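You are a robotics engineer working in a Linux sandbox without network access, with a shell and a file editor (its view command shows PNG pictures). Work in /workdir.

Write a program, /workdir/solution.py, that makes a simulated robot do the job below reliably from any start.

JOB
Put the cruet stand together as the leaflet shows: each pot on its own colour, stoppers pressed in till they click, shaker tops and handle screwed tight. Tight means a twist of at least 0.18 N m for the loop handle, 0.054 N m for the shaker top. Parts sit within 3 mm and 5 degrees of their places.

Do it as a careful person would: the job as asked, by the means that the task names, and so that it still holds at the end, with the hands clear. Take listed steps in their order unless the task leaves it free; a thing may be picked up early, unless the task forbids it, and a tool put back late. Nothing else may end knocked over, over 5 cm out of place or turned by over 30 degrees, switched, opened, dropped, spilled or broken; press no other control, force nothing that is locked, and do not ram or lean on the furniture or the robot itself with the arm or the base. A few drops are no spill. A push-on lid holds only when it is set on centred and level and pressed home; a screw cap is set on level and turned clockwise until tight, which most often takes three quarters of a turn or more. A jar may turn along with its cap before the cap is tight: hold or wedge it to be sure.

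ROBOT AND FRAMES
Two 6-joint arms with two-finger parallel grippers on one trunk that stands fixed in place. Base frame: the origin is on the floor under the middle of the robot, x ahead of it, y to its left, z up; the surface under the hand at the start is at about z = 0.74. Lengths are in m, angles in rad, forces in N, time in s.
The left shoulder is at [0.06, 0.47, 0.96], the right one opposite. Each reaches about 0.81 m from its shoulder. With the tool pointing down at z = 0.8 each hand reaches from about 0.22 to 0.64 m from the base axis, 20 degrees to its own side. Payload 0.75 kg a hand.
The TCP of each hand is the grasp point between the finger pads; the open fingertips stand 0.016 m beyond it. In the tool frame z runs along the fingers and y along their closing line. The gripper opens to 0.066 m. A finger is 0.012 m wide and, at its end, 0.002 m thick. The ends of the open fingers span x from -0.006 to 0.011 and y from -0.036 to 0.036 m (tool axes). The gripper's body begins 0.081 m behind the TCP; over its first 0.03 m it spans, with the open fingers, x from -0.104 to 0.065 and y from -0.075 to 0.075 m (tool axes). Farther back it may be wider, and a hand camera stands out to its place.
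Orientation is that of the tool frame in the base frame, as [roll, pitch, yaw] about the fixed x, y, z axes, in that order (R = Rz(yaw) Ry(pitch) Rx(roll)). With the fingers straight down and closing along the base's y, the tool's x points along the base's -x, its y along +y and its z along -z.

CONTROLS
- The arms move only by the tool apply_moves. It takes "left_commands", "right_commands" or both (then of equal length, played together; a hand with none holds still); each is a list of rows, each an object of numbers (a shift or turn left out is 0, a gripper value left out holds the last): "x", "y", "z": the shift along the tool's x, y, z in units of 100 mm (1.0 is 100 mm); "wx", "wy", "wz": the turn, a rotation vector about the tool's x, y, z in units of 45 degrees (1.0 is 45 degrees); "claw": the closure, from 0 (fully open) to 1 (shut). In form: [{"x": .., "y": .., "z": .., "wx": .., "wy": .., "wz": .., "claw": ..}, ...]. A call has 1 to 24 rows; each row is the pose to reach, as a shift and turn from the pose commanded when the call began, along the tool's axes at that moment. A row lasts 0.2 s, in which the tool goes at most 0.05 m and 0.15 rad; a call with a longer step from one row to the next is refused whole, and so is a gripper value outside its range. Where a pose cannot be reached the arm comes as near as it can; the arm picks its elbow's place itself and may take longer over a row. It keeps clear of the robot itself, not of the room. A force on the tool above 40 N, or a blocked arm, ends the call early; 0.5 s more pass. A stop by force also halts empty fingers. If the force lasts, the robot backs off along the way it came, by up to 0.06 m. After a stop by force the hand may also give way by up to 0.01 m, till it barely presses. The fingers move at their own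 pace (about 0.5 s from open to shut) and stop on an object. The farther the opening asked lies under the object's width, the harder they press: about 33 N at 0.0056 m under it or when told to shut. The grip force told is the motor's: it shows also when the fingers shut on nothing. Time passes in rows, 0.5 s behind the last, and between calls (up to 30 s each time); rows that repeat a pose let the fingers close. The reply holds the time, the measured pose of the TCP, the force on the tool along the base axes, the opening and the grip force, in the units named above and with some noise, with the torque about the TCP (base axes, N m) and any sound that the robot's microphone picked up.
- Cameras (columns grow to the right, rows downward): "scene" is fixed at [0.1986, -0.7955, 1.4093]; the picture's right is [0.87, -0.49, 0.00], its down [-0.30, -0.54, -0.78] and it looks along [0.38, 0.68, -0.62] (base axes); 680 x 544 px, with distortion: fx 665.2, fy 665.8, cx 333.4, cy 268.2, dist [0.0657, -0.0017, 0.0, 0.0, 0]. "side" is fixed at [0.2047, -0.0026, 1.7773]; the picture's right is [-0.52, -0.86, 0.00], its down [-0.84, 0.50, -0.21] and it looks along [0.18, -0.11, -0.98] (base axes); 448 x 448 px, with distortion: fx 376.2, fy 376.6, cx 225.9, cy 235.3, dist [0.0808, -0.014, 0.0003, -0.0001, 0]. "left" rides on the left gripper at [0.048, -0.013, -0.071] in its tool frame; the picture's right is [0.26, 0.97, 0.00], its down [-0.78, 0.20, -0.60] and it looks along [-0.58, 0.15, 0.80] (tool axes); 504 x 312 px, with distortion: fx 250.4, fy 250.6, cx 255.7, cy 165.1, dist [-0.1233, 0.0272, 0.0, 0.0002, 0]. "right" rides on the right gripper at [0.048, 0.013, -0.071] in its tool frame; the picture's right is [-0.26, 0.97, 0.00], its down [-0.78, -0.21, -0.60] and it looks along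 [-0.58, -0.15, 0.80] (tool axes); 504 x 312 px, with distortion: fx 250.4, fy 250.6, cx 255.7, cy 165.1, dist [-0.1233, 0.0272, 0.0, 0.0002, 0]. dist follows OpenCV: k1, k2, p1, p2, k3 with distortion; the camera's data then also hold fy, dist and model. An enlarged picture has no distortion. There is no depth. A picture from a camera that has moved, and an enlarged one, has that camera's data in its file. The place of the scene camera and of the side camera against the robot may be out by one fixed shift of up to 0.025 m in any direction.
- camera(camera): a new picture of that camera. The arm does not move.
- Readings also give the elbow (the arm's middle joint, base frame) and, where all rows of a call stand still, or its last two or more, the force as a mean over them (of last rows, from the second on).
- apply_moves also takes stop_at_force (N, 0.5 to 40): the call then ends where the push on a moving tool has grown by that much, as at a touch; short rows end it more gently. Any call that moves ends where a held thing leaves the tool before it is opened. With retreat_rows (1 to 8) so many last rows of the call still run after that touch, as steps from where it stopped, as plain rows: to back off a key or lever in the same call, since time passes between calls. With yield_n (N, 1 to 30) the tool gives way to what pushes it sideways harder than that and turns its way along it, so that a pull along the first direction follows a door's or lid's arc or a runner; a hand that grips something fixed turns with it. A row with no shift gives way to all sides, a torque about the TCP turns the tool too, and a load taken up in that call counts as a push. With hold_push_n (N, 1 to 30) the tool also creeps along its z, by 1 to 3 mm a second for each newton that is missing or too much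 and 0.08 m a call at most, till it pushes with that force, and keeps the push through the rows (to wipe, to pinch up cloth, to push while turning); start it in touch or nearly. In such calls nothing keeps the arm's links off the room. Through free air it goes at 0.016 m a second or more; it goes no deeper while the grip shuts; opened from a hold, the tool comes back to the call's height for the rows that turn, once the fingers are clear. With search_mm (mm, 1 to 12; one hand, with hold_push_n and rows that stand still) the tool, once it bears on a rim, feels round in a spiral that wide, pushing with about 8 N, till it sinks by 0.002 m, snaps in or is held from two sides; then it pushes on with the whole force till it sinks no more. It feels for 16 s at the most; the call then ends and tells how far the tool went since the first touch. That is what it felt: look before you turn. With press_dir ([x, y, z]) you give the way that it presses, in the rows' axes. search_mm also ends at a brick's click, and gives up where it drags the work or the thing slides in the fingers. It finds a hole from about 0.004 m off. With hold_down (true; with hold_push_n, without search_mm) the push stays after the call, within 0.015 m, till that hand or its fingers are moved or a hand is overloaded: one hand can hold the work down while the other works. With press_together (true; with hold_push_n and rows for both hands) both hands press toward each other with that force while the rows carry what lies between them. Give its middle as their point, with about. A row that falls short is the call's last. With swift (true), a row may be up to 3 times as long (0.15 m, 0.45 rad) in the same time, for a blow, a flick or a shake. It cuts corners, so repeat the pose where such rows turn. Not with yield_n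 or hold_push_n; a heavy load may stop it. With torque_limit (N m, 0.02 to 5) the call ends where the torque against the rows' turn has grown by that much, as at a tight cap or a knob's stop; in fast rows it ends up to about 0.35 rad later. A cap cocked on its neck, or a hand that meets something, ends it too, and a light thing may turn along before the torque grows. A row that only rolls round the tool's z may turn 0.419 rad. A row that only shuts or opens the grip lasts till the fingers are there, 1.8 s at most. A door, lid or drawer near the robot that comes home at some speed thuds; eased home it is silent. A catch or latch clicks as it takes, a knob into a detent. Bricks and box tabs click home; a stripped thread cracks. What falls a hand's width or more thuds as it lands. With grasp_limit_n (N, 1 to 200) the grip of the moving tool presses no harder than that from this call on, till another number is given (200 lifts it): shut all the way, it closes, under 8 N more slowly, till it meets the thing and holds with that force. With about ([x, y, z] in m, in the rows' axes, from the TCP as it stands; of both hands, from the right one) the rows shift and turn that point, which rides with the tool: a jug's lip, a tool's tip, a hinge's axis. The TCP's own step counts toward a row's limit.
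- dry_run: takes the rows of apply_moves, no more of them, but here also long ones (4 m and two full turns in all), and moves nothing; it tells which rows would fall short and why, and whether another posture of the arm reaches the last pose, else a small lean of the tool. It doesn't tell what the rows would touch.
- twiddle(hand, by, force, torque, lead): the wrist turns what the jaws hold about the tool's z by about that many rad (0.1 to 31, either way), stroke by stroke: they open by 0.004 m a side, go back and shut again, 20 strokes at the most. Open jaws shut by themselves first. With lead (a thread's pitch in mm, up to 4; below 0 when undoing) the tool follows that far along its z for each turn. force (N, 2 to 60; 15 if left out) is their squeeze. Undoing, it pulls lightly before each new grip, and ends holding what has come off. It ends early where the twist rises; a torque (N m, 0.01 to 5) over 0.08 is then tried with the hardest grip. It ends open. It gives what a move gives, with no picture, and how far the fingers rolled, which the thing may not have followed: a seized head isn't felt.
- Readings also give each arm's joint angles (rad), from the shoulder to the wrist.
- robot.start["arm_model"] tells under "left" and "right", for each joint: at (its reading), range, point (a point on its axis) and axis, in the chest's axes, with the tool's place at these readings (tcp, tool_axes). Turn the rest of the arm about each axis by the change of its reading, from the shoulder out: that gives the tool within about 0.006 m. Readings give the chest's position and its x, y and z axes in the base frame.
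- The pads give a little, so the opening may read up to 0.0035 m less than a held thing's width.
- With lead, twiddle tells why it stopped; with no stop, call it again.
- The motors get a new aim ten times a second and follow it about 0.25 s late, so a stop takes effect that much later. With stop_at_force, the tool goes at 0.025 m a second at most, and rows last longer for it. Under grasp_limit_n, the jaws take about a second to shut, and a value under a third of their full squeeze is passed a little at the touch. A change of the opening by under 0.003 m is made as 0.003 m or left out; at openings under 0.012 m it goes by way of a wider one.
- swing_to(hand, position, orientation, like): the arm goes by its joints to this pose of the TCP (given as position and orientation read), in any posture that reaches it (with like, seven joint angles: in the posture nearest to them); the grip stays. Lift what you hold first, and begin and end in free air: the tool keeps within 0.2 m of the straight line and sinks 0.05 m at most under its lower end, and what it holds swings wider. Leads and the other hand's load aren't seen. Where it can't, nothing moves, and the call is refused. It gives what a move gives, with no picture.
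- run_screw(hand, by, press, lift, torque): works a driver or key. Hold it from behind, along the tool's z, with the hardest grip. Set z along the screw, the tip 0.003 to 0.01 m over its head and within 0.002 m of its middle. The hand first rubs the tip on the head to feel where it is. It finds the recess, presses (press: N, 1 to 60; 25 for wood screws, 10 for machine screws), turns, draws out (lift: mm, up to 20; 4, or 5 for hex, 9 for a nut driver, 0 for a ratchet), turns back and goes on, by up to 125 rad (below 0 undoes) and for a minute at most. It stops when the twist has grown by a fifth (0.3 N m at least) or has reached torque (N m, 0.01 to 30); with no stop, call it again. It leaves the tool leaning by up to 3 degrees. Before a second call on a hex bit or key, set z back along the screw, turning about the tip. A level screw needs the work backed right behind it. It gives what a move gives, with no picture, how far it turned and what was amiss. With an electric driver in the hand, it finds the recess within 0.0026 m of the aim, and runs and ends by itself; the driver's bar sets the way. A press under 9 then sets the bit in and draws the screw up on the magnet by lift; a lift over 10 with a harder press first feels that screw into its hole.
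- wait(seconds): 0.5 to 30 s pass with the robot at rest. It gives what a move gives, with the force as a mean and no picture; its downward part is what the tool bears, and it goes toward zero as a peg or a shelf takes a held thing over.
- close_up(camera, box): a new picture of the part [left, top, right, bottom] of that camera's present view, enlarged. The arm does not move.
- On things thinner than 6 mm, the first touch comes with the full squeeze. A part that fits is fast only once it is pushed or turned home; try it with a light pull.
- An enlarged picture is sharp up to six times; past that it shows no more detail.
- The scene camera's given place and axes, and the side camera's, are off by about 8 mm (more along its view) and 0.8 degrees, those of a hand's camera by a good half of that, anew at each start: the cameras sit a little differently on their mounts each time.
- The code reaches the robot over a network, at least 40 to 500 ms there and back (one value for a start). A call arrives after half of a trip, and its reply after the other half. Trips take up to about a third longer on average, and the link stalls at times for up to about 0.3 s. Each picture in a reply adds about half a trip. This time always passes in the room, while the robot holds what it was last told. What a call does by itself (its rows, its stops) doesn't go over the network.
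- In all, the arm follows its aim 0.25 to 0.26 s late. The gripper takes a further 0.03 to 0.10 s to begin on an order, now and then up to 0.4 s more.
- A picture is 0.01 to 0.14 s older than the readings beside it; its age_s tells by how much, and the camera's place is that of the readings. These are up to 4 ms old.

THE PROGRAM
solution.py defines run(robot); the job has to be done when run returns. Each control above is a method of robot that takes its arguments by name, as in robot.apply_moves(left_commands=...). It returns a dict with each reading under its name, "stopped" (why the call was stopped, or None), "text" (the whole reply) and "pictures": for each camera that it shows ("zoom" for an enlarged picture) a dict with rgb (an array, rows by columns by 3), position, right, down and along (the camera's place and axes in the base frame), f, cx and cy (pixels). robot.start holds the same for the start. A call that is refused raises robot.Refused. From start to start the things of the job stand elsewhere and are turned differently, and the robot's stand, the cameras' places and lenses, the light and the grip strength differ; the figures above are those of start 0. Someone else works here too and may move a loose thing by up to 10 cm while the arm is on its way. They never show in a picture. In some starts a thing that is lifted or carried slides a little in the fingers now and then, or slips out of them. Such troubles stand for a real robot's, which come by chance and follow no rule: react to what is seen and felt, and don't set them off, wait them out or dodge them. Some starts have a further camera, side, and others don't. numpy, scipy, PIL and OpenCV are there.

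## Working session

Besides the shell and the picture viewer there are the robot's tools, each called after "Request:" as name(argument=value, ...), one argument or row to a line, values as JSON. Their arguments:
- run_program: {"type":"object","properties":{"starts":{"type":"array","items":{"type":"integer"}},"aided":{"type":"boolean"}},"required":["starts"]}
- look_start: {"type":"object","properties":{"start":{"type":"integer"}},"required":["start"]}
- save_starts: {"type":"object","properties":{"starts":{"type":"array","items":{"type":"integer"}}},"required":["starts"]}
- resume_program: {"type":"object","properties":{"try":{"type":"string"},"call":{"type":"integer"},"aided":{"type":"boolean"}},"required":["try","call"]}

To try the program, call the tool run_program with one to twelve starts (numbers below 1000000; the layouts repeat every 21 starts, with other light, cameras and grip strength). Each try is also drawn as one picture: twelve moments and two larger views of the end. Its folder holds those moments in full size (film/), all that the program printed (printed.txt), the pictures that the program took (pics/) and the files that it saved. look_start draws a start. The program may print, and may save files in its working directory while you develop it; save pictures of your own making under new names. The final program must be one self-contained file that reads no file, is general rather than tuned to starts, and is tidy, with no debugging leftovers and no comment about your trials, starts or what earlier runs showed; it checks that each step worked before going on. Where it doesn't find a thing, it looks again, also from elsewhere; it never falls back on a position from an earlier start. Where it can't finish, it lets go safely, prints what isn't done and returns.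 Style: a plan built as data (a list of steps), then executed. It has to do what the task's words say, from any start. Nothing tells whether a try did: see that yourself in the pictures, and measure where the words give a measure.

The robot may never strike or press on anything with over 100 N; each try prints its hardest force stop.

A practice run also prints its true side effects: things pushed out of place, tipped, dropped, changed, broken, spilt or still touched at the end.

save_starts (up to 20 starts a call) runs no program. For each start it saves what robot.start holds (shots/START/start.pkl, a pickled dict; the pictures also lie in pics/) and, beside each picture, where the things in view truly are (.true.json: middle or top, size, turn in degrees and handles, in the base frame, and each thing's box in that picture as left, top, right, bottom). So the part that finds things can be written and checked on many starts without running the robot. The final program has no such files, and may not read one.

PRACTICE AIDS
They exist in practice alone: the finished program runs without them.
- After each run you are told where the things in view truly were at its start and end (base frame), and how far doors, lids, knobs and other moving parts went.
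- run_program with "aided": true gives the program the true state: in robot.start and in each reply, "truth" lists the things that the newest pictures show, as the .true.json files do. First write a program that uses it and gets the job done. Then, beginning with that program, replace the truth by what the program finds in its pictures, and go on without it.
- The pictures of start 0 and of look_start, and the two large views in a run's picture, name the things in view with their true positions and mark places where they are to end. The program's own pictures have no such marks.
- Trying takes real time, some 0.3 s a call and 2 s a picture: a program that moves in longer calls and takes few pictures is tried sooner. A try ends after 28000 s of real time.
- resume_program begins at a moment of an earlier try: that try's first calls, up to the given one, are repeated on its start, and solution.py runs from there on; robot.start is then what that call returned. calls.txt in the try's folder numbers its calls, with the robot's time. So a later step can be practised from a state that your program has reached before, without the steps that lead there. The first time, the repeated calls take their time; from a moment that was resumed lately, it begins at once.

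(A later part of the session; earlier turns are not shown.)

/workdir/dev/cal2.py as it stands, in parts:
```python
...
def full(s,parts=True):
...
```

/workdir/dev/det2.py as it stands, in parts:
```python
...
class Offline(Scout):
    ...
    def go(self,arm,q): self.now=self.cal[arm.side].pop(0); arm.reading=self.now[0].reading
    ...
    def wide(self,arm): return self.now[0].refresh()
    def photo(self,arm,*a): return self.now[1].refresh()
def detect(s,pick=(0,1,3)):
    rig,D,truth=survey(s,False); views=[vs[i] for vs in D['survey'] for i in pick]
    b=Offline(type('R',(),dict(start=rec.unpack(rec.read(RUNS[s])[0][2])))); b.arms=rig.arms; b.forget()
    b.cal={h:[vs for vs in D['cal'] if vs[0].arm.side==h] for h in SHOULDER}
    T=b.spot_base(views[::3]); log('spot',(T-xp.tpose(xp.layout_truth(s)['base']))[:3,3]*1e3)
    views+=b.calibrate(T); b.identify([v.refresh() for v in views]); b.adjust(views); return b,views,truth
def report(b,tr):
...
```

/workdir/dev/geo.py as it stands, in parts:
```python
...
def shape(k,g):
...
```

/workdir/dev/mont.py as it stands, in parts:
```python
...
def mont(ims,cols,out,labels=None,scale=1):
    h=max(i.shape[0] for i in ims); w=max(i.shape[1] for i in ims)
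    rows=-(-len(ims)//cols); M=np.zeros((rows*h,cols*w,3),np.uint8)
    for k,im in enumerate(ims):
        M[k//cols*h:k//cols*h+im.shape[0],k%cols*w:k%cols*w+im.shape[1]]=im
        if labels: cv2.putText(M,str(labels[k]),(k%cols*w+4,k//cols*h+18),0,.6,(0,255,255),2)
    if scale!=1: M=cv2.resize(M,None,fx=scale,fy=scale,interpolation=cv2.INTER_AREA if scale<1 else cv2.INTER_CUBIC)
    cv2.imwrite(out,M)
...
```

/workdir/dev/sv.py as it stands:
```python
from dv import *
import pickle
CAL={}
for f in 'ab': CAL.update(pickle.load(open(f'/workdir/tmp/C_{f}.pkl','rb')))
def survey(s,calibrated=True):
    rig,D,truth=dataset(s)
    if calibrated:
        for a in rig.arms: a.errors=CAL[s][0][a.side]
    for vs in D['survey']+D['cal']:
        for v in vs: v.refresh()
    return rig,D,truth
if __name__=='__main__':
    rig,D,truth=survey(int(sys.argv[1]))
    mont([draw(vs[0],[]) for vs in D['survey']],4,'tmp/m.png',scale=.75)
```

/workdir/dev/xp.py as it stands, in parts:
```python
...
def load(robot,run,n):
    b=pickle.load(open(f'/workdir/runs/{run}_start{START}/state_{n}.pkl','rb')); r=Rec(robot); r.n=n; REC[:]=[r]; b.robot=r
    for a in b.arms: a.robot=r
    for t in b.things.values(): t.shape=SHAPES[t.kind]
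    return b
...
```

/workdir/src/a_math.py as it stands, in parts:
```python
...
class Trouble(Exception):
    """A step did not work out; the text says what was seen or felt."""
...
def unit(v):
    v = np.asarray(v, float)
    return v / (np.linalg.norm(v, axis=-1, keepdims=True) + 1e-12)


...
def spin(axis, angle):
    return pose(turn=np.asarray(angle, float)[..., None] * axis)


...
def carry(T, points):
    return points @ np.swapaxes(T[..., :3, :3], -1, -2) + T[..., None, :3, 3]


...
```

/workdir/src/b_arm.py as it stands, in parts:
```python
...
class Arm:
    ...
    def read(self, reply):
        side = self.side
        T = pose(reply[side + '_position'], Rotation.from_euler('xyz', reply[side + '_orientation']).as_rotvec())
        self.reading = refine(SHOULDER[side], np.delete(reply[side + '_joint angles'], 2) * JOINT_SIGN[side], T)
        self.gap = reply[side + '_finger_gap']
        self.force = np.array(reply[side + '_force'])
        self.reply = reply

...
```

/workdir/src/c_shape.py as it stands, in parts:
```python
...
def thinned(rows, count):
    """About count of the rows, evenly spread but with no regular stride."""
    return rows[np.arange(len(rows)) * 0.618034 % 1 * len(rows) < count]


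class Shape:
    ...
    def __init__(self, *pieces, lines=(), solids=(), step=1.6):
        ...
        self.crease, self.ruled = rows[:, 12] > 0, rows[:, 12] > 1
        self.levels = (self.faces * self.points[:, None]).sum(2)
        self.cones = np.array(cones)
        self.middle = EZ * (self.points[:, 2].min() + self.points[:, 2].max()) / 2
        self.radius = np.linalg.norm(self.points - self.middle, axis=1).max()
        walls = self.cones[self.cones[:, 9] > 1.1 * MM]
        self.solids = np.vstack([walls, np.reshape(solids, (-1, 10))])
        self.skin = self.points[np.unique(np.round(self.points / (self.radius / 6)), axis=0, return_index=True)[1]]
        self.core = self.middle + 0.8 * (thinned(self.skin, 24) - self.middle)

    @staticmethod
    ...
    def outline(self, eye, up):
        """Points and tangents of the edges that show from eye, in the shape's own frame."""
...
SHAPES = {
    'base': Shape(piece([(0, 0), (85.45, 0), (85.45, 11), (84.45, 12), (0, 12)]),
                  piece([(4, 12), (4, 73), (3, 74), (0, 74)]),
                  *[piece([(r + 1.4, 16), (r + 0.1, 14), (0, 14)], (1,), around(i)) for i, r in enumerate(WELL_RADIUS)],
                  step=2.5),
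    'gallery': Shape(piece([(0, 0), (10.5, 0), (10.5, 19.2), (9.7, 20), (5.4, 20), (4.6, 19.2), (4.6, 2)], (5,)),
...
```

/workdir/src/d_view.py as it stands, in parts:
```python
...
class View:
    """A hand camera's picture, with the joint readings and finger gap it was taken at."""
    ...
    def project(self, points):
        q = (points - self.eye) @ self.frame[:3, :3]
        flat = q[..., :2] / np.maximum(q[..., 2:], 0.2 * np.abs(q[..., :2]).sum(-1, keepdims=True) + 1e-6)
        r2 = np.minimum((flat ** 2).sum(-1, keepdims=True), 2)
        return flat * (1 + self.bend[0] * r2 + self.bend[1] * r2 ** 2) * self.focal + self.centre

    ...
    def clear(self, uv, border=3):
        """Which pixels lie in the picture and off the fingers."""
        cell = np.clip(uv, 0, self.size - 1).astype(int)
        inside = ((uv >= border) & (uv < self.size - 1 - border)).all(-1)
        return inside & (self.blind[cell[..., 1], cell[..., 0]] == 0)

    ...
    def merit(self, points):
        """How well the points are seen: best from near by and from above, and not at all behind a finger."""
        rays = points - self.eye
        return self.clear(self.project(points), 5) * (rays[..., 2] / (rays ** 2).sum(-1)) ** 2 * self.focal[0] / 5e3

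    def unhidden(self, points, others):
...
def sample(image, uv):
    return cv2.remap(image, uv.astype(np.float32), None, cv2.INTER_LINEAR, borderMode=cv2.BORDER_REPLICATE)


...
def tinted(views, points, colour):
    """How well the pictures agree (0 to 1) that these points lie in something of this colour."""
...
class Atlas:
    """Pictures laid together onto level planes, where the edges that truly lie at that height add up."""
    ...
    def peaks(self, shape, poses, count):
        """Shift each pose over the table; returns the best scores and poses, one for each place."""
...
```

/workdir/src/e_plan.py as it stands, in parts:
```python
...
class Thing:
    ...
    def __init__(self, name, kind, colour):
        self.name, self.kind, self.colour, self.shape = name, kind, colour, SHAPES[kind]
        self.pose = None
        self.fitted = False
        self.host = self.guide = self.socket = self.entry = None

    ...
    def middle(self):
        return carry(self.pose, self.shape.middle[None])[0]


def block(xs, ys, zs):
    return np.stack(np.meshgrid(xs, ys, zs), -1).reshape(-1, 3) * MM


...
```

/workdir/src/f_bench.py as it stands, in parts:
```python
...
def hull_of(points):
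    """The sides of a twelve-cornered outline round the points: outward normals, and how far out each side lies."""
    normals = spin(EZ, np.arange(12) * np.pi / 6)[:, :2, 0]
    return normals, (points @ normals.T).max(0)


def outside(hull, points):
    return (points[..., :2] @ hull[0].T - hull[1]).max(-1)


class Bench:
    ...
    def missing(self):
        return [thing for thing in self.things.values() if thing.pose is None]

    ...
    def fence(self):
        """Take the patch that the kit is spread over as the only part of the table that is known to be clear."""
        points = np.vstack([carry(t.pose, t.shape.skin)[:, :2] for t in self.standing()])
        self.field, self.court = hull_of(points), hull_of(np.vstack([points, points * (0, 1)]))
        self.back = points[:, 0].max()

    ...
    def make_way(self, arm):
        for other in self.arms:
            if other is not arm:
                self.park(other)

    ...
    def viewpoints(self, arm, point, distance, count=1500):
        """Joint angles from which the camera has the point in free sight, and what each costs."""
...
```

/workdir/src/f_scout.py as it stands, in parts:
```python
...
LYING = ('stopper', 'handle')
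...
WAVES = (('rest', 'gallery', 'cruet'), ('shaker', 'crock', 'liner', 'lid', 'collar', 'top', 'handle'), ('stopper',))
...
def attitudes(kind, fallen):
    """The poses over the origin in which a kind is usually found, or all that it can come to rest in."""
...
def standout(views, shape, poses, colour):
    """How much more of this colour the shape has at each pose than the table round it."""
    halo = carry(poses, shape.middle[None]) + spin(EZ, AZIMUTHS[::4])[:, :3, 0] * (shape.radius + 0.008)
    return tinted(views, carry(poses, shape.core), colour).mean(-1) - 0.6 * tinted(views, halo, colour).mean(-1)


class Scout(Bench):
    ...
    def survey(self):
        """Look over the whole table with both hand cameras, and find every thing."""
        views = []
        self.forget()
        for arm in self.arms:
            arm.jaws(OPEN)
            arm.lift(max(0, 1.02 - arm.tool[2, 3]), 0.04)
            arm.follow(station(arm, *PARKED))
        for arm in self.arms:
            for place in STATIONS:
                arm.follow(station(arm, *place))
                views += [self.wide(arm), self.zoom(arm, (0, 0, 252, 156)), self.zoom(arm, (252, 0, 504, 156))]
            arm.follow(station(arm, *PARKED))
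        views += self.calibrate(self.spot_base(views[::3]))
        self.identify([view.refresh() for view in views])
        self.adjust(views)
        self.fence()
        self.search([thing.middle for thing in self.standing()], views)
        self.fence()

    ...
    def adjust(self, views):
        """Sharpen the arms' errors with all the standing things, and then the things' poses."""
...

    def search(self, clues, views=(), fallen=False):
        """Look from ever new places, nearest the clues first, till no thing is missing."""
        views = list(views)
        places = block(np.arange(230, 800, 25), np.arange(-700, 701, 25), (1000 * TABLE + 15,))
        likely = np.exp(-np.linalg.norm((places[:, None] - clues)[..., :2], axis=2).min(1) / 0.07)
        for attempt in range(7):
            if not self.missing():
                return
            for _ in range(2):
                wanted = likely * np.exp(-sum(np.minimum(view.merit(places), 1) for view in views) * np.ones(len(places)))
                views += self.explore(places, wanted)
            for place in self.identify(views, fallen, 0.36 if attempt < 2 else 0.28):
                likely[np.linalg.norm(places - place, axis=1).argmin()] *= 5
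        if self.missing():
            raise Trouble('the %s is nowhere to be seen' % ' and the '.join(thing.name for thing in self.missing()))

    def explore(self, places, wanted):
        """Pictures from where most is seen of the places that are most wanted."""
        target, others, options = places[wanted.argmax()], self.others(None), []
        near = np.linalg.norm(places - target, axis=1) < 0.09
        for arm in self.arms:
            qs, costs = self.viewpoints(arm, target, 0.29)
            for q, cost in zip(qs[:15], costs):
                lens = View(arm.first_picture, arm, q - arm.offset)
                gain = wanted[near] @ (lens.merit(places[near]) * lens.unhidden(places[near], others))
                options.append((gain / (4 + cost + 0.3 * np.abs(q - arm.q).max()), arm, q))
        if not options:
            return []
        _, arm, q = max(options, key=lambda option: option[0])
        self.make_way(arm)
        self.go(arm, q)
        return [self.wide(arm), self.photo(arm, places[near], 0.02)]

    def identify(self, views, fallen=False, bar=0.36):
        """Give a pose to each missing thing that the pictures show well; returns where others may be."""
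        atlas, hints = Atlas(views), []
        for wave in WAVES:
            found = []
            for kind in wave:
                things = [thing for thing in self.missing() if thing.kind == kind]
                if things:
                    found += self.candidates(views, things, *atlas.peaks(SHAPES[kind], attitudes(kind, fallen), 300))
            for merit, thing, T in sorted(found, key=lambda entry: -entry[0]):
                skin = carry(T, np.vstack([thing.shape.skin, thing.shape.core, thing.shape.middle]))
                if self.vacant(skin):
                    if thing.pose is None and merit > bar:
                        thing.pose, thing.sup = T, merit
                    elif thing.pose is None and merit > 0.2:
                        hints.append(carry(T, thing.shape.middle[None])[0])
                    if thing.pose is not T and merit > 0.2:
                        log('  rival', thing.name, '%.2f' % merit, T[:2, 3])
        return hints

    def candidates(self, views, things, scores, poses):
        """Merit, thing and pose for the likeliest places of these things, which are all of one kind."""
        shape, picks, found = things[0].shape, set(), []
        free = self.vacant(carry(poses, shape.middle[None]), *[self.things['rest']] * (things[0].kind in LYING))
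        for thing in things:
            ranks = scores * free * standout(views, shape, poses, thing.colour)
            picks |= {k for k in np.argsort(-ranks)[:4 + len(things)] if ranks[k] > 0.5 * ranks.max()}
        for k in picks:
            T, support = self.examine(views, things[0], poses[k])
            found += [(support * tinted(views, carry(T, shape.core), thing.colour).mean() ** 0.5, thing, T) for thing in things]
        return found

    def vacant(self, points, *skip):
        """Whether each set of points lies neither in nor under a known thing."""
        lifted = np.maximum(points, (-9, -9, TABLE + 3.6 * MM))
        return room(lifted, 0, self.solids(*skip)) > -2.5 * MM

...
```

```bash
cd /workdir && python3 - <<'E'
s=open('src/f_scout.py').read()
s=s.replace('''    halo = carry(poses, shape.middle[None]) + spin(EZ, AZIMUTHS[::4])[:, :3, 0] * (shape.radius + 0.008)
    return tinted(views, carry(poses, shape.core), colour).mean(-1) - 0.6 * tinted(views, halo, colour).mean(-1)
''','''    halo = carry(poses, shape.middle[None]) + spin(EZ, AZIMUTHS[::4])[:, :3, 0] * (shape.radius + 0.008)
    around_it = 0 if colour in ('metal', 'white') else tinted(views, halo, colour).mean(-1)
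    return tinted(views, carry(poses, shape.core), colour).mean(-1) - 0.6 * around_it
''')
s=s.replace('''        free = self.vacant(carry(poses, shape.middle[None]), *[self.things['rest']] * (things[0].kind in LYING))
''','''        footprints = carry(poses, shape.core)[:, :, None] * (1, 1, 0)
        free = self.vacant(footprints, *[self.things['rest']] * (things[0].kind in LYING)).mean(1) > 0.7
''')
s=s.replace("bar=0.36","bar=0.42").replace("0.36 if attempt < 2 else 0.28","max(0.4 - 0.04 * attempt, 0.28)")
s=s.replace("""        self.adjust(views)
        self.fence()
""","""        self.adjust(views)
        self.fence()
""")
s=s.replace('''        for attempt in range(7):
            if not self.missing():
                return
            for _ in range(2):
                wanted = likely * np.exp(-sum(np.minimum(view.merit(places), 1) for view in views) * np.ones(len(places)))
                views += self.explore(places, wanted)
            for place in self.identify(views, fallen, max(0.4 - 0.04 * attempt, 0.28)):
                likely[np.linalg.norm(places - place, axis=1).argmin()] *= 5
        if self.missing():
            raise Trouble('the %s is nowhere to be seen' % ' and the '.join(thing.name for thing in self.missing()))
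''','''        for bar in (0.42, 0.39, 0.36, 0.33, 0.3, 0.28, 0.28):
            hints = self.identify(views, fallen, bar) if views else []
            if not self.missing():
                return
            for place in hints[:3]:
                views += self.explore(places, np.exp(-np.linalg.norm(places - place, axis=1) / 0.015))
            for _ in range(max(2 - len(hints), 1) if views else 2):
                seen = sum((np.minimum(view.merit(places), 1) for view in views), np.zeros(len(places)))
                views += self.explore(places, likely * np.exp(-seen))
        raise Trouble('the %s is nowhere to be seen' % ' and the '.join(thing.name for thing in self.missing()))
''')
s=s.replace('''        atlas, hints = Atlas(views), []
''','''        atlas, hints = Atlas(views), {}
''').replace('''                        hints.append(carry(T, thing.shape.middle[None])[0])
''','''                        hints.setdefault(thing, carry(T, thing.shape.middle[None])[0])
''').replace("        return hints\n","        return list(hints.values())\n")
open('src/f_scout.py','w').write(s)
s=open('dev/det2.py').read()
s=s.replace("b.adjust(views); return","b.adjust(views); log('missing',[t.name for t in b.missing()]); b.identify(views,bar=.3); return")
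open('dev/det2.py','w').write(s)
E
export OMP_NUM_THREADS=1; (python3 dev/det2.py $(seq 21 31) > tmp/o1.txt 2>&1 & python3 dev/det2.py $(seq 32 41) > tmp/o2.txt 2>&1; wait); cat tmp/o1.txt tmp/o2.txt; grep -E "rival .* 0\.(3[3-9]|[4-9].) " tmp/det_*.txt
```

```text
21 36s bias [ 0.7 -0.2  0. ] mad 1.1 []
22 37s bias [0.4 1.3 0.3] mad 1.0 []
23 36s bias [ 0.7 -0.4  0. ] mad 1.4 []
24 37s bias [0.5 0.5 0.1] mad 1.2 ['handle 4mm 7d m0.30']
25 37s bias [ 1.2  0.1 -0. ] mad 1.1 []
26 36s bias [0.8 0.7 0.1] mad 0.9 ['oil cruet 2mm 0d m0.41', 'vinegar cruet 2mm 1d m0.36', 'liner 1mm 1d m0.39', 'handle 2mm 0d m0.39']
27 38s bias [-0.2  0.2 -0. ] mad 0.8 ['second top 1mm 0d m0.42', 'handle NONE']
28 43s bias [-0.6  0.1  0. ] mad 1.4 ['lid 1mm 0d m0.42', 'handle 2mm 1d m0.36']
29 40s bias [-0.2  0.2  0.1] mad 1.0 ['handle 1mm 1d m0.38']
30 37s bias [ 1.6 -0.1 -0. ] mad 1.1 ['pepper shaker 4mm 0d m0.48']
31 35s bias [-0.5  0.  -0. ] mad 0.9 ['oil cruet 0mm 0d m0.40']
32 44s bias [ 0.3 -0.4  0.1] mad 1.2 ['handle 1mm 0d m0.33']
33 34s bias [0.9 0.6 0. ] mad 1.3 ['second top NONE']
34 33s bias [0.4 1.1 0.1] mad 1.0 []
35 34s bias [ 0.5 -0.   0.1] mad 1.1 []
36 33s bias [ 0.2 -0.4  0.1] mad 1.2 ['crock 4mm 0d m0.67']
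37 35s bias [ 0.7 -0.4 -0. ] mad 0.9 []
38 39s bias [ 0.3 -0.2  0. ] mad 1.1 []
39 43s bias [-0.8 -1.   0.1] mad 1.3 ['second top 2mm 1d m0.39', 'handle 2mm 1d m0.41']
40 31s bias [-0.  -0.1  0. ] mad 0.7 ['collar 0mm 0d m0.39']
41 43s bias [-0.5 -0.7 -0.1] mad 1.1 ['collar 1mm 1d m0.41', 'handle NONE']
tmp/det_21.txt:  rival first top 0.44 [ 0.51 -0.25]
tmp/det_21.txt:  rival collar 0.36 [0.38 0.49]
tmp/det_21.txt:  rival collar 0.34 [ 0.77 -0.31]
tmp/det_22.txt:  rival rest 0.54 [0.4  0.12]
tmp/det_22.txt:  rival first top 0.52 [ 0.36 -0.12]
tmp/det_23.txt:  rival first top 0.40 [0.28 0.19]
tmp/det_23.txt:  rival second top 0.40 [0.28 0.19]
tmp/det_23.txt:  rival collar 0.39 [0.33 0.54]
tmp/det_23.txt:  rival collar 0.31 [ 0.73 -0.17]
tmp/det_23.txt:  rival collar 0.27 [ 0.72 -0.16]
tmp/det_23.txt:  rival sauce stopper 0.33 [0.43 0.43]
tmp/det_23.txt:  rival sauce stopper 0.33 [0.43 0.42]
tmp/det_24.txt:  rival vinegar cruet 0.42 [ 0.63 -0.18]
tmp/det_24.txt:  rival sauce cruet 0.21 [ 0.63 -0.18]
tmp/det_24.txt:  rival first top 0.50 [0.29 0.05]
tmp/det_24.txt:  rival collar 0.24 [ 0.73 -0.05]
tmp/det_24.txt:  rival collar 0.20 [ 0.72 -0.07]
tmp/det_25.txt:  rival gallery 0.41 [0.6  0.17]
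tmp/det_25.txt:  rival first top 0.53 [ 0.41 -0.09]
tmp/det_25.txt:  rival collar 0.36 [0.49 0.37]
tmp/det_25.txt:  rival collar 0.35 [0.6  0.17]
tmp/det_25.txt:  rival sauce stopper 0.37 [0.47 0.5 ]
tmp/det_26.txt:  rival oil cruet 0.36 [ 0.64 -0.11]
tmp/det_26.txt:  rival vinegar cruet 0.34 [ 0.57 -0.14]
tmp/det_26.txt:  rival first top 0.46 [ 0.3  -0.12]
tmp/det_26.txt:  rival handle 0.40 [0.41 0.08]
tmp/det_26.txt:  rival liner 0.39 [ 0.47 -0.16]
tmp/det_26.txt:  rival pepper shaker 0.24 [ 0.47 -0.16]
tmp/det_26.txt:  rival salt shaker 0.23 [ 0.47 -0.16]
tmp/det_27.txt:  rival gallery 0.40 [0.64 0.27]
tmp/det_27.txt:  rival collar 0.42 [0.64 0.27]
tmp/det_27.txt:  rival first top 0.41 [0.3  0.13]
tmp/det_27.txt:  rival second top 0.41 [0.3  0.13]
tmp/det_27.txt:  rival salt shaker 0.41 [0.66 0.32]
tmp/det_27.txt:  rival first top 0.37 [0.48 0.33]
tmp/det_27.txt:  rival second top 0.37 [0.48 0.33]
tmp/det_27.txt:  rival collar 0.33 [0.3  0.13]
tmp/det_27.txt:  rival second top 0.36 [0.48 0.33]
tmp/det_28.txt:  rival first top 0.47 [0.31 0.2 ]
tmp/det_28.txt:  rival lid 0.42 [ 0.65 -0.32]
tmp/det_28.txt:  rival handle 0.34 [0.38 0.12]
tmp/det_28.txt:  rival collar 0.28 [ 0.76 -0.21]
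tmp/det_28.txt:  rival collar 0.26 [ 0.76 -0.19]
tmp/det_28.txt:  rival vinegar stopper 0.33 [0.48 0.39]
tmp/det_29.txt:  rival first top 0.40 [0.32 0.19]
tmp/det_29.txt:  rival second top 0.40 [0.32 0.19]
tmp/det_29.txt:  rival handle 0.38 [0.25 0.06]
tmp/det_30.txt:  rival first top 0.42 [0.33 0.2 ]
tmp/det_30.txt:  rival second top 0.42 [0.33 0.2 ]
tmp/det_30.txt:  rival crock 0.23 [ 0.41 -0.03]
tmp/det_31.txt:  rival oil cruet 0.40 [ 0.61 -0.04]
tmp/det_31.txt:  rival first top 0.44 [ 0.44 -0.24]
tmp/det_32.txt:  rival first top 0.42 [0.35 0.25]
tmp/det_32.txt:  rival collar 0.39 [0.34 0.5 ]
tmp/det_32.txt:  rival handle 0.33 [0.31 0.33]
tmp/det_32.txt:  rival salt shaker 0.21 [ 0.68 -0.5 ]
tmp/det_32.txt:  rival vinegar stopper 0.42 [0.5  0.48]
tmp/det_32.txt:  rival vinegar stopper 0.37 [0.5  0.48]
tmp/det_33.txt:  rival gallery 0.42 [0.59 0.16]
tmp/det_33.txt:  rival collar 0.44 [0.58 0.16]
tmp/det_33.txt:  rival collar 0.20 [ 0.7  -0.08]
tmp/det_34.txt:  rival first top 0.48 [ 0.56 -0.21]
tmp/det_34.txt:  rival crock 0.40 [ 0.72 -0.18]
tmp/det_34.txt:  rival crock 0.25 [ 0.41 -0.24]
tmp/det_34.txt:  rival crock 0.26 [ 0.41 -0.24]
tmp/det_35.txt:  rival first top 0.35 [ 0.33 -0.24]
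tmp/det_35.txt:  rival second top 0.35 [ 0.33 -0.24]
tmp/det_35.txt:  rival collar 0.35 [0.75 0.17]
tmp/det_35.txt:  rival collar 0.29 [ 0.33 -0.24]
tmp/det_36.txt:  rival first top 0.47 [ 0.3  -0.28]
tmp/det_36.txt:  rival lid 0.34 [0.33 0.69]
tmp/det_36.txt:  rival collar 0.28 [ 0.72 -0.27]
tmp/det_36.txt:  rival vinegar stopper 0.28 [ 0.86 -0.41]
tmp/det_36.txt:  rival vinegar stopper 0.26 [ 0.73 -0.28]
tmp/det_37.txt:  rival first top 0.37 [ 0.31 -0.07]
tmp/det_37.txt:  rival second top 0.37 [ 0.31 -0.07]
tmp/det_37.txt:  rival collar 0.34 [ 0.31 -0.07]
tmp/det_38.txt:  rival first top 0.53 [ 0.38 -0.3 ]
tmp/det_38.txt:  rival sauce stopper 0.34 [0.48 0.5 ]
tmp/det_39.txt:  rival handle 0.41 [0.32 0.23]
tmp/det_39.txt:  rival collar 0.40 [ 0.59 -0.11]
tmp/det_39.txt:  rival first top 0.37 [0.27 0.15]
tmp/det_39.txt:  rival second top 0.37 [0.27 0.15]
tmp/det_39.txt:  rival salt shaker 0.34 [0.44 0.24]
tmp/det_39.txt:  rival first top 0.34 [0.44 0.24]
tmp/det_39.txt:  rival second top 0.34 [0.44 0.24]
tmp/det_39.txt:  rival crock 0.29 [ 0.41 -0.25]
tmp/det_39.txt:  rival collar 0.28 [ 0.72 -0.09]
tmp/det_40.txt:  rival first top 0.43 [ 0.28 -0.25]
tmp/det_40.txt:  rival collar 0.39 [0.33 0.08]
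tmp/det_40.txt:  rival oil stopper 0.51 [0.34 0.2 ]
tmp/det_41.txt:  rival collar 0.33 [ 0.32 -0.05]
tmp/det_41.txt:  rival first top 0.33 [ 0.58 -0.19]
tmp/det_41.txt:  rival second top 0.33 [ 0.58 -0.19]
tmp/det_41.txt:  rival collar 0.30 [ 0.59 -0.19]
tmp/det_41.txt:  rival salt shaker 0.22 [ 0.64 -0.37]
```

```bash
cd /workdir && python3 - <<'E'
s=open('src/c_shape.py').read()
s=s.replace("        self.core = self.middle + 0.8 * (thinned(self.skin, 24) - self.middle)\n","""        inward = np.where(self.ruled[:, None], self.middle - self.points, -self.faces.sum(1))
        self.core = thinned(self.points + min(4 * MM, self.radius / 5) * unit(inward), 24)
""")
open('src/c_shape.py','w').write(s)
s=open('src/f_scout.py').read()
i=s.index("    def search(self"); j=s.index("    def explore(self")
s=s[:i]+'''    def search(self, clues, views=(), fallen=False):
        """Look from ever new places, nearest the clues first, till every thing is known beyond doubt."""
        views, sought = list(views), [thing for thing in self.things.values() if thing.pose is None or thing.doubtful]
        places = block(np.arange(230, 800, 25), np.arange(-700, 701, 25), (1000 * TABLE + 15,))
        likely = np.exp(-np.linalg.norm((places[:, None] - clues)[..., :2], axis=2).min(1) / 0.07)
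        checked = np.full((1, 3), np.inf)
        for _ in range(8):
            doubtful = [thing for thing in sought if thing.pose is not None and thing.doubtful
                        and np.linalg.norm(checked - thing.middle, axis=1).min() > 0.02]
            if not doubtful and not self.missing():
                return
            for thing in doubtful:
                checked = np.vstack([checked, thing.middle])
                for _ in range(2):
                    views += self.explore(carry(thing.pose, thing.shape.core), 1, views[-1:])
            for _ in range(2 if self.missing() else 0):
                wanted = likely * np.exp(-sum(np.minimum(view.merit(places), 1) for view in views))
                near = np.linalg.norm(places - places[wanted.argmax()], axis=1) < 0.09
                views += self.explore(places[near], wanted[near], views[-1:]) + [self.wide(self.looking)]
            for thing in sought:
                thing.pose = None if thing.doubtful else thing.pose
            self.identify(views, fallen)
        if self.missing():
            raise Trouble('the %s is nowhere to be seen' % self.missing()[0].name)

'''+s[j:]
i=s.index("    def explore(self"); j=s.index("    def candidates(self")
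s=s[:i]+'''    def explore(self, places, wanted, last):
        """A picture from where most is seen of the wanted places, and not from where the last one was taken."""
        others, options = self.others(None), []
        for arm in self.arms:
            qs, costs = self.viewpoints(arm, places.mean(0), 0.2 + 0.7 * np.ptp(places, axis=0).max() ** 1.2)
            for q, cost in zip(qs[:20], costs):
                lens = View(arm.first_picture, arm, q - arm.offset)
                gain = np.sum(wanted * lens.merit(places) * lens.unhidden(places + 0.012 * unit(lens.eye - places), others))
                fresh = min([1] + [np.linalg.norm(view.eye - lens.eye) / 0.12 for view in last])
                options.append((gain * fresh / (4 + cost + 0.3 * np.abs(q - arm.q).max()), arm, q))
        if not options:
            return []
        _, self.looking, q = max(options, key=lambda option: option[0])
        self.make_way(self.looking)
        self.go(self.looking, q)
        return [self.photo(self.looking, places, 0.025)]

    def identify(self, views, fallen=False):
        """Give a pose to each missing thing that the pictures show."""
        atlas = Atlas(views)
        for wave in WAVES:
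            found = []
            for kind in wave:
                things = [thing for thing in self.missing() if thing.kind == kind]
                if things:
                    found += self.candidates(views, things, *atlas.peaks(SHAPES[kind], attitudes(kind, fallen), 300))
            for merit, thing, T in sorted(found, key=lambda entry: -entry[0]):
                if merit > 0.27 and self.vacant(carry(T, np.vstack([thing.shape.skin, thing.shape.core]))):
                    if thing.pose is None:
                        thing.pose, thing.sup, thing.doubtful = T, merit, merit < 0.43
                    else:
                        log('  rival', thing.name, '%.2f' % merit, T[:2, 3])

'''+s[j:]
open('src/f_scout.py','w').write(s)
s=open('src/e_plan.py').read()
s=s.replace("        self.fitted = False\n","        self.fitted = self.doubtful = False\n")
open('src/e_plan.py','w').write(s)
s=open('dev/det2.py').read()
s=s.replace("b.identify(views,bar=.3); return","b.identify(views); return").replace("<.42","<.43")
open('dev/det2.py','w').write(s)
E
export OMP_NUM_THREADS=1; (python3 dev/det2.py $(seq 21 31) > tmp/o1.txt 2>&1 & python3 dev/det2.py $(seq 32 41) > tmp/o2.txt 2>&1; wait); cat tmp/o1.txt tmp/o2.txt; grep -E "rival .* 0\.(3[6-9]|[4-9].) " tmp/det_*.txt | grep -v "first top"
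```

```text
21 37s bias [ 0.7 -0.2  0. ] mad 1.1 ['sauce cruet 1mm 0d m0.42']
22 36s bias [0.4 1.3 0.3] mad 1.0 []
23 36s bias [ 0.8 -0.5  0. ] mad 1.4 ['second top 1mm 0d m0.40']
24 33s bias [0.4 0.5 0. ] mad 1.3 ['vinegar cruet 3mm 0d m0.42', 'handle 4mm 6d m0.30']
25 37s bias [ 1.2  0.  -0.1] mad 1.1 ['gallery 1mm 0d m0.42']
26 31s bias [1.1 0.9 0. ] mad 1.0 ['oil cruet 3mm 0d m0.36', 'vinegar cruet 2mm 0d m0.33', 'sauce cruet 2mm 0d m0.43', 'liner 2mm 0d m0.40', 'handle 2mm 0d m0.42']
27 33s bias [-0.3  0.2  0. ] mad 0.8 ['gallery 3mm 0d m0.41', 'second top 1mm 0d m0.41', 'handle 2mm 1d m0.40']
28 37s bias [-0.3  0.1  0. ] mad 1.2 ['lid 1mm 0d m0.39', 'handle 1mm 1d m0.35']
29 35s bias [-0.3  0.1  0.1] mad 0.9 ['second top 1mm 0d m0.40', 'handle 1mm 1d m0.39']
30 32s bias [ 1.6 -0.  -0. ] mad 1.1 ['pepper shaker 4mm 0d m0.47', 'second top 0mm 0d m0.42']
31 32s bias [-0.5 -0.   0. ] mad 0.9 ['oil cruet 1mm 0d m0.40']
32 37s bias [ 0.2 -0.3  0.1] mad 1.0 ['collar 1mm 0d m0.40', 'second top 0mm 0d m0.43', 'handle 2mm 2d m0.34']
33 33s bias [1.1 0.6 0. ] mad 1.2 ['gallery 2mm 0d m0.42', 'second top 2mm 0d m0.41']
34 32s bias [0.6 1.1 0.1] mad 1.0 ['crock 1mm 0d m0.37']
35 32s bias [0.5 0.  0.1] mad 1.1 ['second top 1mm 0d m0.35']
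36 33s bias [ 0.2 -0.4  0.1] mad 1.2 ['crock 4mm 0d m0.69']
37 34s bias [ 0.8 -0.4  0. ] mad 1.0 ['second top 1mm 0d m0.37']
38 38s bias [ 0.3 -0.2  0. ] mad 1.1 []
39 37s bias [-0.6 -1.1  0.1] mad 1.4 ['collar 1mm 0d m0.41', 'second top 2mm 0d m0.37']
40 32s bias [0.2 0.1 0. ] mad 0.7 ['collar 1mm 0d m0.40', 'second top 0mm 0d m0.43']
41 36s bias [-0.6 -0.6 -0.1] mad 1.1 ['collar 1mm 0d m0.35', 'second top 2mm 0d m0.32', 'handle 6mm 7d m0.32']
tmp/det_21.txt:  rival collar 0.36 [0.38 0.49]
tmp/det_23.txt:  rival collar 0.31 [ 0.73 -0.17]
tmp/det_25.txt:  rival collar 0.37 [0.49 0.37]
tmp/det_25.txt:  rival sauce stopper 0.37 [0.47 0.5 ]
tmp/det_28.txt:  rival collar 0.27 [ 0.76 -0.21]
tmp/det_36.txt:  rival collar 0.28 [ 0.72 -0.27]
tmp/det_36.txt:  rival vinegar stopper 0.28 [ 0.86 -0.41]
tmp/det_39.txt:  rival crock 0.29 [ 0.41 -0.25]
```

```bash
cd /workdir
grep -E "stroke|  [0-9.-]+ of" runs/018_start60/log.txt | cut -c1-130 | head -40; echo; grep -vE "truth|STATE" runs/023_start*/log.txt | cut -c1-110 | tail -48 | head -34
```

```text
[448 609] stroke 0 gap 34.9 [-1.18 -0.41 -0.63] [ 3.8  3.5 14.7] [-0.13, 0.01, 0.01]
[449 611]    22.7 of 23.0 [-1.8  -0.33 -0.74] [ 2.1  1.7 13.5] [0.16, -0.1, 0.04] None []
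[450 612]    22.7 of 23.0 [-1.96 -0.38 -1.13] [ 3.   1.4 13.7] [0.0, -0.04, 0.05] None []
[451 614]    23.0 of 23.0 [-2.29 -0.72 -1.23] [ 3.1  2.7 12.8] [-0.01, -0.06, 0.12] None []
[452 616]    23.4 of 23.0 [-2.67 -1.19 -1.62] [ 3.3  4.1 13.2] [-0.08, 0.09, 0.08] None []
[453 617]    22.4 of 23.0 [-2.78 -0.7  -1.92] [ 1.5  0.5 12.3] [0.16, -0.14, 0.14] None []
[462 626] stroke 1 gap 34.2 [ 0.29  1.05 -0.03] [-2.6 -1.4 12.5] [0.12, -0.03, -0.01]
[463 628]    22.5 of 23.0 [ 0.32  0.99 -0.23] [-2.6 -1.7 11.7] [0.08, -0.11, 0.04] None []
[464 629]    23.0 of 23.0 [ 0.41  1.08 -0.42] [-0.9 -0.4 12.2] [-0.09, 0.0, 0.05] None []
[465 631]    22.5 of 23.0 [ 0.69  1.   -0.55] [-0.9 -1.7 13.7] [-0.17, -0.08, 0.08] None []
[466 632]    23.1 of 23.0 [ 0.82  1.   -0.63] [ 1.3  0.  12.1] [-0.16, -0.11, 0.07] None []
[467 634]    23.2 of 23.0 [ 0.69  0.73 -0.85] [-0.2 -1.5 11. ] [-0.18, -0.11, 0.07] None []
[476 642] stroke 2 gap 34.9 [-0.62  0.15 -0.46] [3.6 3.5 4.6] [0.05, -0.01, -0.02]
[477 644]    22.6 of 23.0 [-1.13 -0.17 -0.65] [1.5 0.8 5. ] [0.09, -0.03, 0.05] None []
[478 646]    23.1 of 23.0 [-1.68 -0.9  -1.13] [2.9 0.4 3.8] [0.15, -0.09, 0.06] None []
[479 647]    22.9 of 23.0 [-2.19 -1.33 -1.14] [ 1.  -0.3  4.1] [0.15, -0.11, 0.09] None []
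[480 649]    22.9 of 23.0 [-2.72 -1.23 -1.32] [1.7 0.1 4.7] [0.16, -0.06, 0.08] None []
[481 650]    22.8 of 23.0 [-3.1  -0.59 -1.61] [2.6 2.4 7.5] [0.15, -0.02, 0.09] None []
[491 660] stroke 3 gap 34.2 [ 1.1   0.18 -2.74] [-0.2 -0.3 11.1] [0.01, 0.01, -0.03]
[492 662]    22.9 of 23.0 [ 0.99 -0.21 -2.83] [-3.6 -3.  10.9] [0.17, -0.14, 0.07] None []
[493 663]    23.2 of 23.0 [ 0.92 -0.41 -2.83] [-3.5 -2.6 12. ] [0.09, 0.04, 0.06] None []
[494 665]    22.5 of 23.0 [ 0.6  -0.39 -3.02] [-2.2 -0.9 14. ] [-0.17, 0.09, 0.09] None []
[495 666]    22.8 of 23.0 [ 0.51 -0.31 -3.12] [-2.5  0.1 15.2] [-0.15, 0.1, 0.07] None []
[496 668]    23.4 of 23.0 [ 0.09 -0.11 -3.43] [-1.4  0.4 15.2] [-0.18, 0.06, 0.08] None []
[505 677] stroke 4 gap 34.9 [-1.6  -0.72 -2.03] [4.2 3.  5.8] [0.01, 0.03, 0.05]
[506 679]    22.8 of 23.0 [-2.39 -0.82 -2.13] [2.3 1.4 5. ] [0.12, -0.02, 0.07] None []
[507 680]    22.7 of 23.0 [-2.59 -1.34 -2.44] [3.9 2.6 7.8] [-0.08, 0.08, 0.07] None []
[508 682]    22.7 of 23.0 [-2.77 -1.8  -2.61] [2.6 1.1 3.5] [-0.07, -0.04, 0.11] None []
[509 684]    22.9 of 23.0 [-2.91 -1.83 -2.82] [4.  0.5 4.6] [-0.06, -0.07, 0.12] None []
[510 685]    23.1 of 23.0 [-2.69 -2.09 -2.8 ] [2.4 1.2 1.8] [0.02, -0.09, 0.16] None []
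[521 696] stroke 5 gap 34.2 [ 0.89 -0.37 -4.75] [-1.  -0.4 11.3] [0.12, 0.04, 0.05]
[522 697]    22.2 of 23.0 [ 0.48  0.35 -4.84] [-0.8  0.5  9.8] [0.08, -0.1, 0.15] None []
[523 699]    23.3 of 23.0 [ 0.18 -0.25 -4.65] [-1.7  0.4 10.7] [0.03, -0.06, 0.17] None []
[524 700]    22.8 of 23.0 [ 0.11 -0.51 -4.72] [-0.9  0.2  9.9] [0.06, -0.05, 0.16] None []
[525 702]    23.3 of 23.0 [-0.41 -0.33 -4.93] [-0.8  1.  11.1] [-0.06, 0.15, 0.12] None []
[526 704]    22.6 of 23.0 [-1.77  0.39 -5.22] [-0.3  1.6 14.7] [-0.1, 0.11, 0.31] None []

 [  46.17   38.63   52.14    0.     89.23 -127.69]]
[530 726] stroke 0 gap 7.0 [ 0.39 -1.44 -1.07] [-2.4 -3.   7.3] -0.1
[531 728]    29.4 [ 0.29 -1.43 -1.16] [-1.9 -3.7  5.9] 0.11 gap 7.0 None []
[532 730]    29.8 [ 0.3  -1.44 -1.26] [-2.8 -2.6  5.9] 0.07 gap 7.0 None []
[533 732]    29.9 [ 0.4  -1.42 -1.35] [-2.7 -2.8  5.4] 0.11 gap 7.0 None []
[534 733]    30.1 [ 0.4  -1.4  -1.45] [-3.  -2.8  5.5] 0.09 gap 7.0 None []
[535 735]    29.7 [ 0.43 -1.34 -1.45] [ 2.1 -1.1  9.3] 0.09 gap 7.0 None []
[536 737]    30.5 [ 0.36 -1.59 -1.59] [-0.6 -2.5  6.1] 0.08 gap 7.0 None []
[543 744] stroke 1 gap 7.0 [-0.51 -1.53  0.33] [ 3.9  4.9 11.1] -0.02
[544 746]    29.0 [-0.34 -1.16  0.21] [ 3.   3.5 10. ] 0.09 gap 7.0 None []
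[545 748]    29.9 [-0.13 -0.86 -0.08] [3.2 2.8 7.3] 0.08 gap 7.0 None []
[546 750]    30.1 [ 0.44 -0.68 -0.13] [ 5.4  5.9 10.1] 0.05 gap 7.0 None []
[547 752]    29.9 [ 0.57 -0.95 -0.22] [3.6 3.5 8.6] 0.05 gap 7.0 None []
[548 754]    30.0 [ 0.84 -1.39 -0.33] [4.2 2.3 6.1] 0.07 gap 7.0 None []
[549 755]    30.3 [ 1.24 -1.7  -0.45] [2.1 0.3 8.9] 0.06 gap 7.0 None []
[556 763] stroke 2 gap 7.0 [-1.45 -1.39 -1.58] [ 0.8 -0.1  9.1] -0.07
[557 765]    29.1 [-1.61 -0.63 -1.76] [0.7 0.  5.3] 0.1 gap 7.0 None []
[558 767]    29.9 [-0.84  0.03 -1.84] [2.9 1.  7.1] 0.12 gap 7.0 None []
[559 768]    30.0 [ 0.33  0.2  -1.84] [5.5 3.9 8.7] 0.06 gap 7.0 None []
[560 770]    30.2 [ 1.06 -0.07 -2.08] [5.2 3.7 7.3] 0.11 gap 7.0 None []
[561 772]    29.8 [ 1.8  -0.93 -2.36] [ 7.   4.6 10.5] 0.05 gap 7.0 None []
[562 774]    30.1 [ 2.04 -1.87 -2.13] [5.  1.6 8.1] 0.14 gap 7.0 None []
[569 782] stroke 3 gap 7.0 [-0.82 -1.63 -3.16] [ 1.9 -0.3  8.2] -0.03
[570 783]    12.0 [-0.94 -1.37 -3.28] [-2.9 -3.2 -3.5] -0.06 gap 7.0 stopped in row 4 (right hand): the torque
[573 785]    + 1.6 0.38 gap 7.0 []
[574 786]    + 2.8 0.41 gap 7.4 []
[575 787]    + 2.9 0.5 gap 7.4 []
[576 788]    + 3.1 0.49 gap 7.7 []
[577 789]    + 2.8 0.58 gap 8.0 []
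[578 790]    + 2.8 0.59 gap 8.3 []
[579 791]    + 2.8 0.65 gap 9.0 []
[580 792]    + 3.1 0.63 gap 9.3 []
[581 793]    + 2.9 0.71 gap 9.9 []
[582 794]    + 3.0 0.77 gap 10.6 []
```

```bash
cd /workdir && cat > dev/at1.py <<'E'
from det2 import *
CELL=2*MM; X=np.arange(.17,.9,CELL); Y=np.arange(-.62,.72,CELL)
def bird(views,h=0):
    G=np.stack(np.meshgrid(X,Y,TABLE+h,indexing='ij'),-1)[:,:,0]; tot=np.zeros(G.shape,np.float32); W=np.zeros(G.shape[:2],np.float32)
    for v in views:
        uv=v.project(G); d=np.linalg.norm(G-v.eye,axis=2); w=v.clear(uv)*((v.eye[2]-TABLE-h)/d**2)**4*(((G-v.eye)@v.frame[:3,2])>.05)
        tot+=sample(v.rgb.astype(np.float32),uv)*w[...,None]; W+=w
    return (tot/(W[...,None]+1e-3)).astype(np.uint8)[::-1,::-1,::-1].copy(),G[::-1,::-1]
if __name__=='__main__':
  ims=[]
  for s in range(21,42):
    rig,D,truth=survey(s); im,G=bird([v for vs in D['survey'] for v in vs[1:5]]); P=pickle.load(open(f'tmp/det_{s}.pkl','rb'))
    mid=np.array([carry(P[n][0],SHAPES[k].middle[None])[0,:2] for n,k,c in KIT]); m=(outside(hull_of(mid),G)<0).astype(np.uint8)
    cv2.imwrite(f'tmp/bird_{s}.png',im)
    im[cv2.morphologyEx(m,cv2.MORPH_GRADIENT,np.ones((3,3)))>0]=(255,0,255); ims.append(im)
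  mont(ims,4,'tmp/m.png',range(21,42),scale=.6)
E
OMP_NUM_THREADS=1 python3 dev/at1.py
```

```text
(no output)
```

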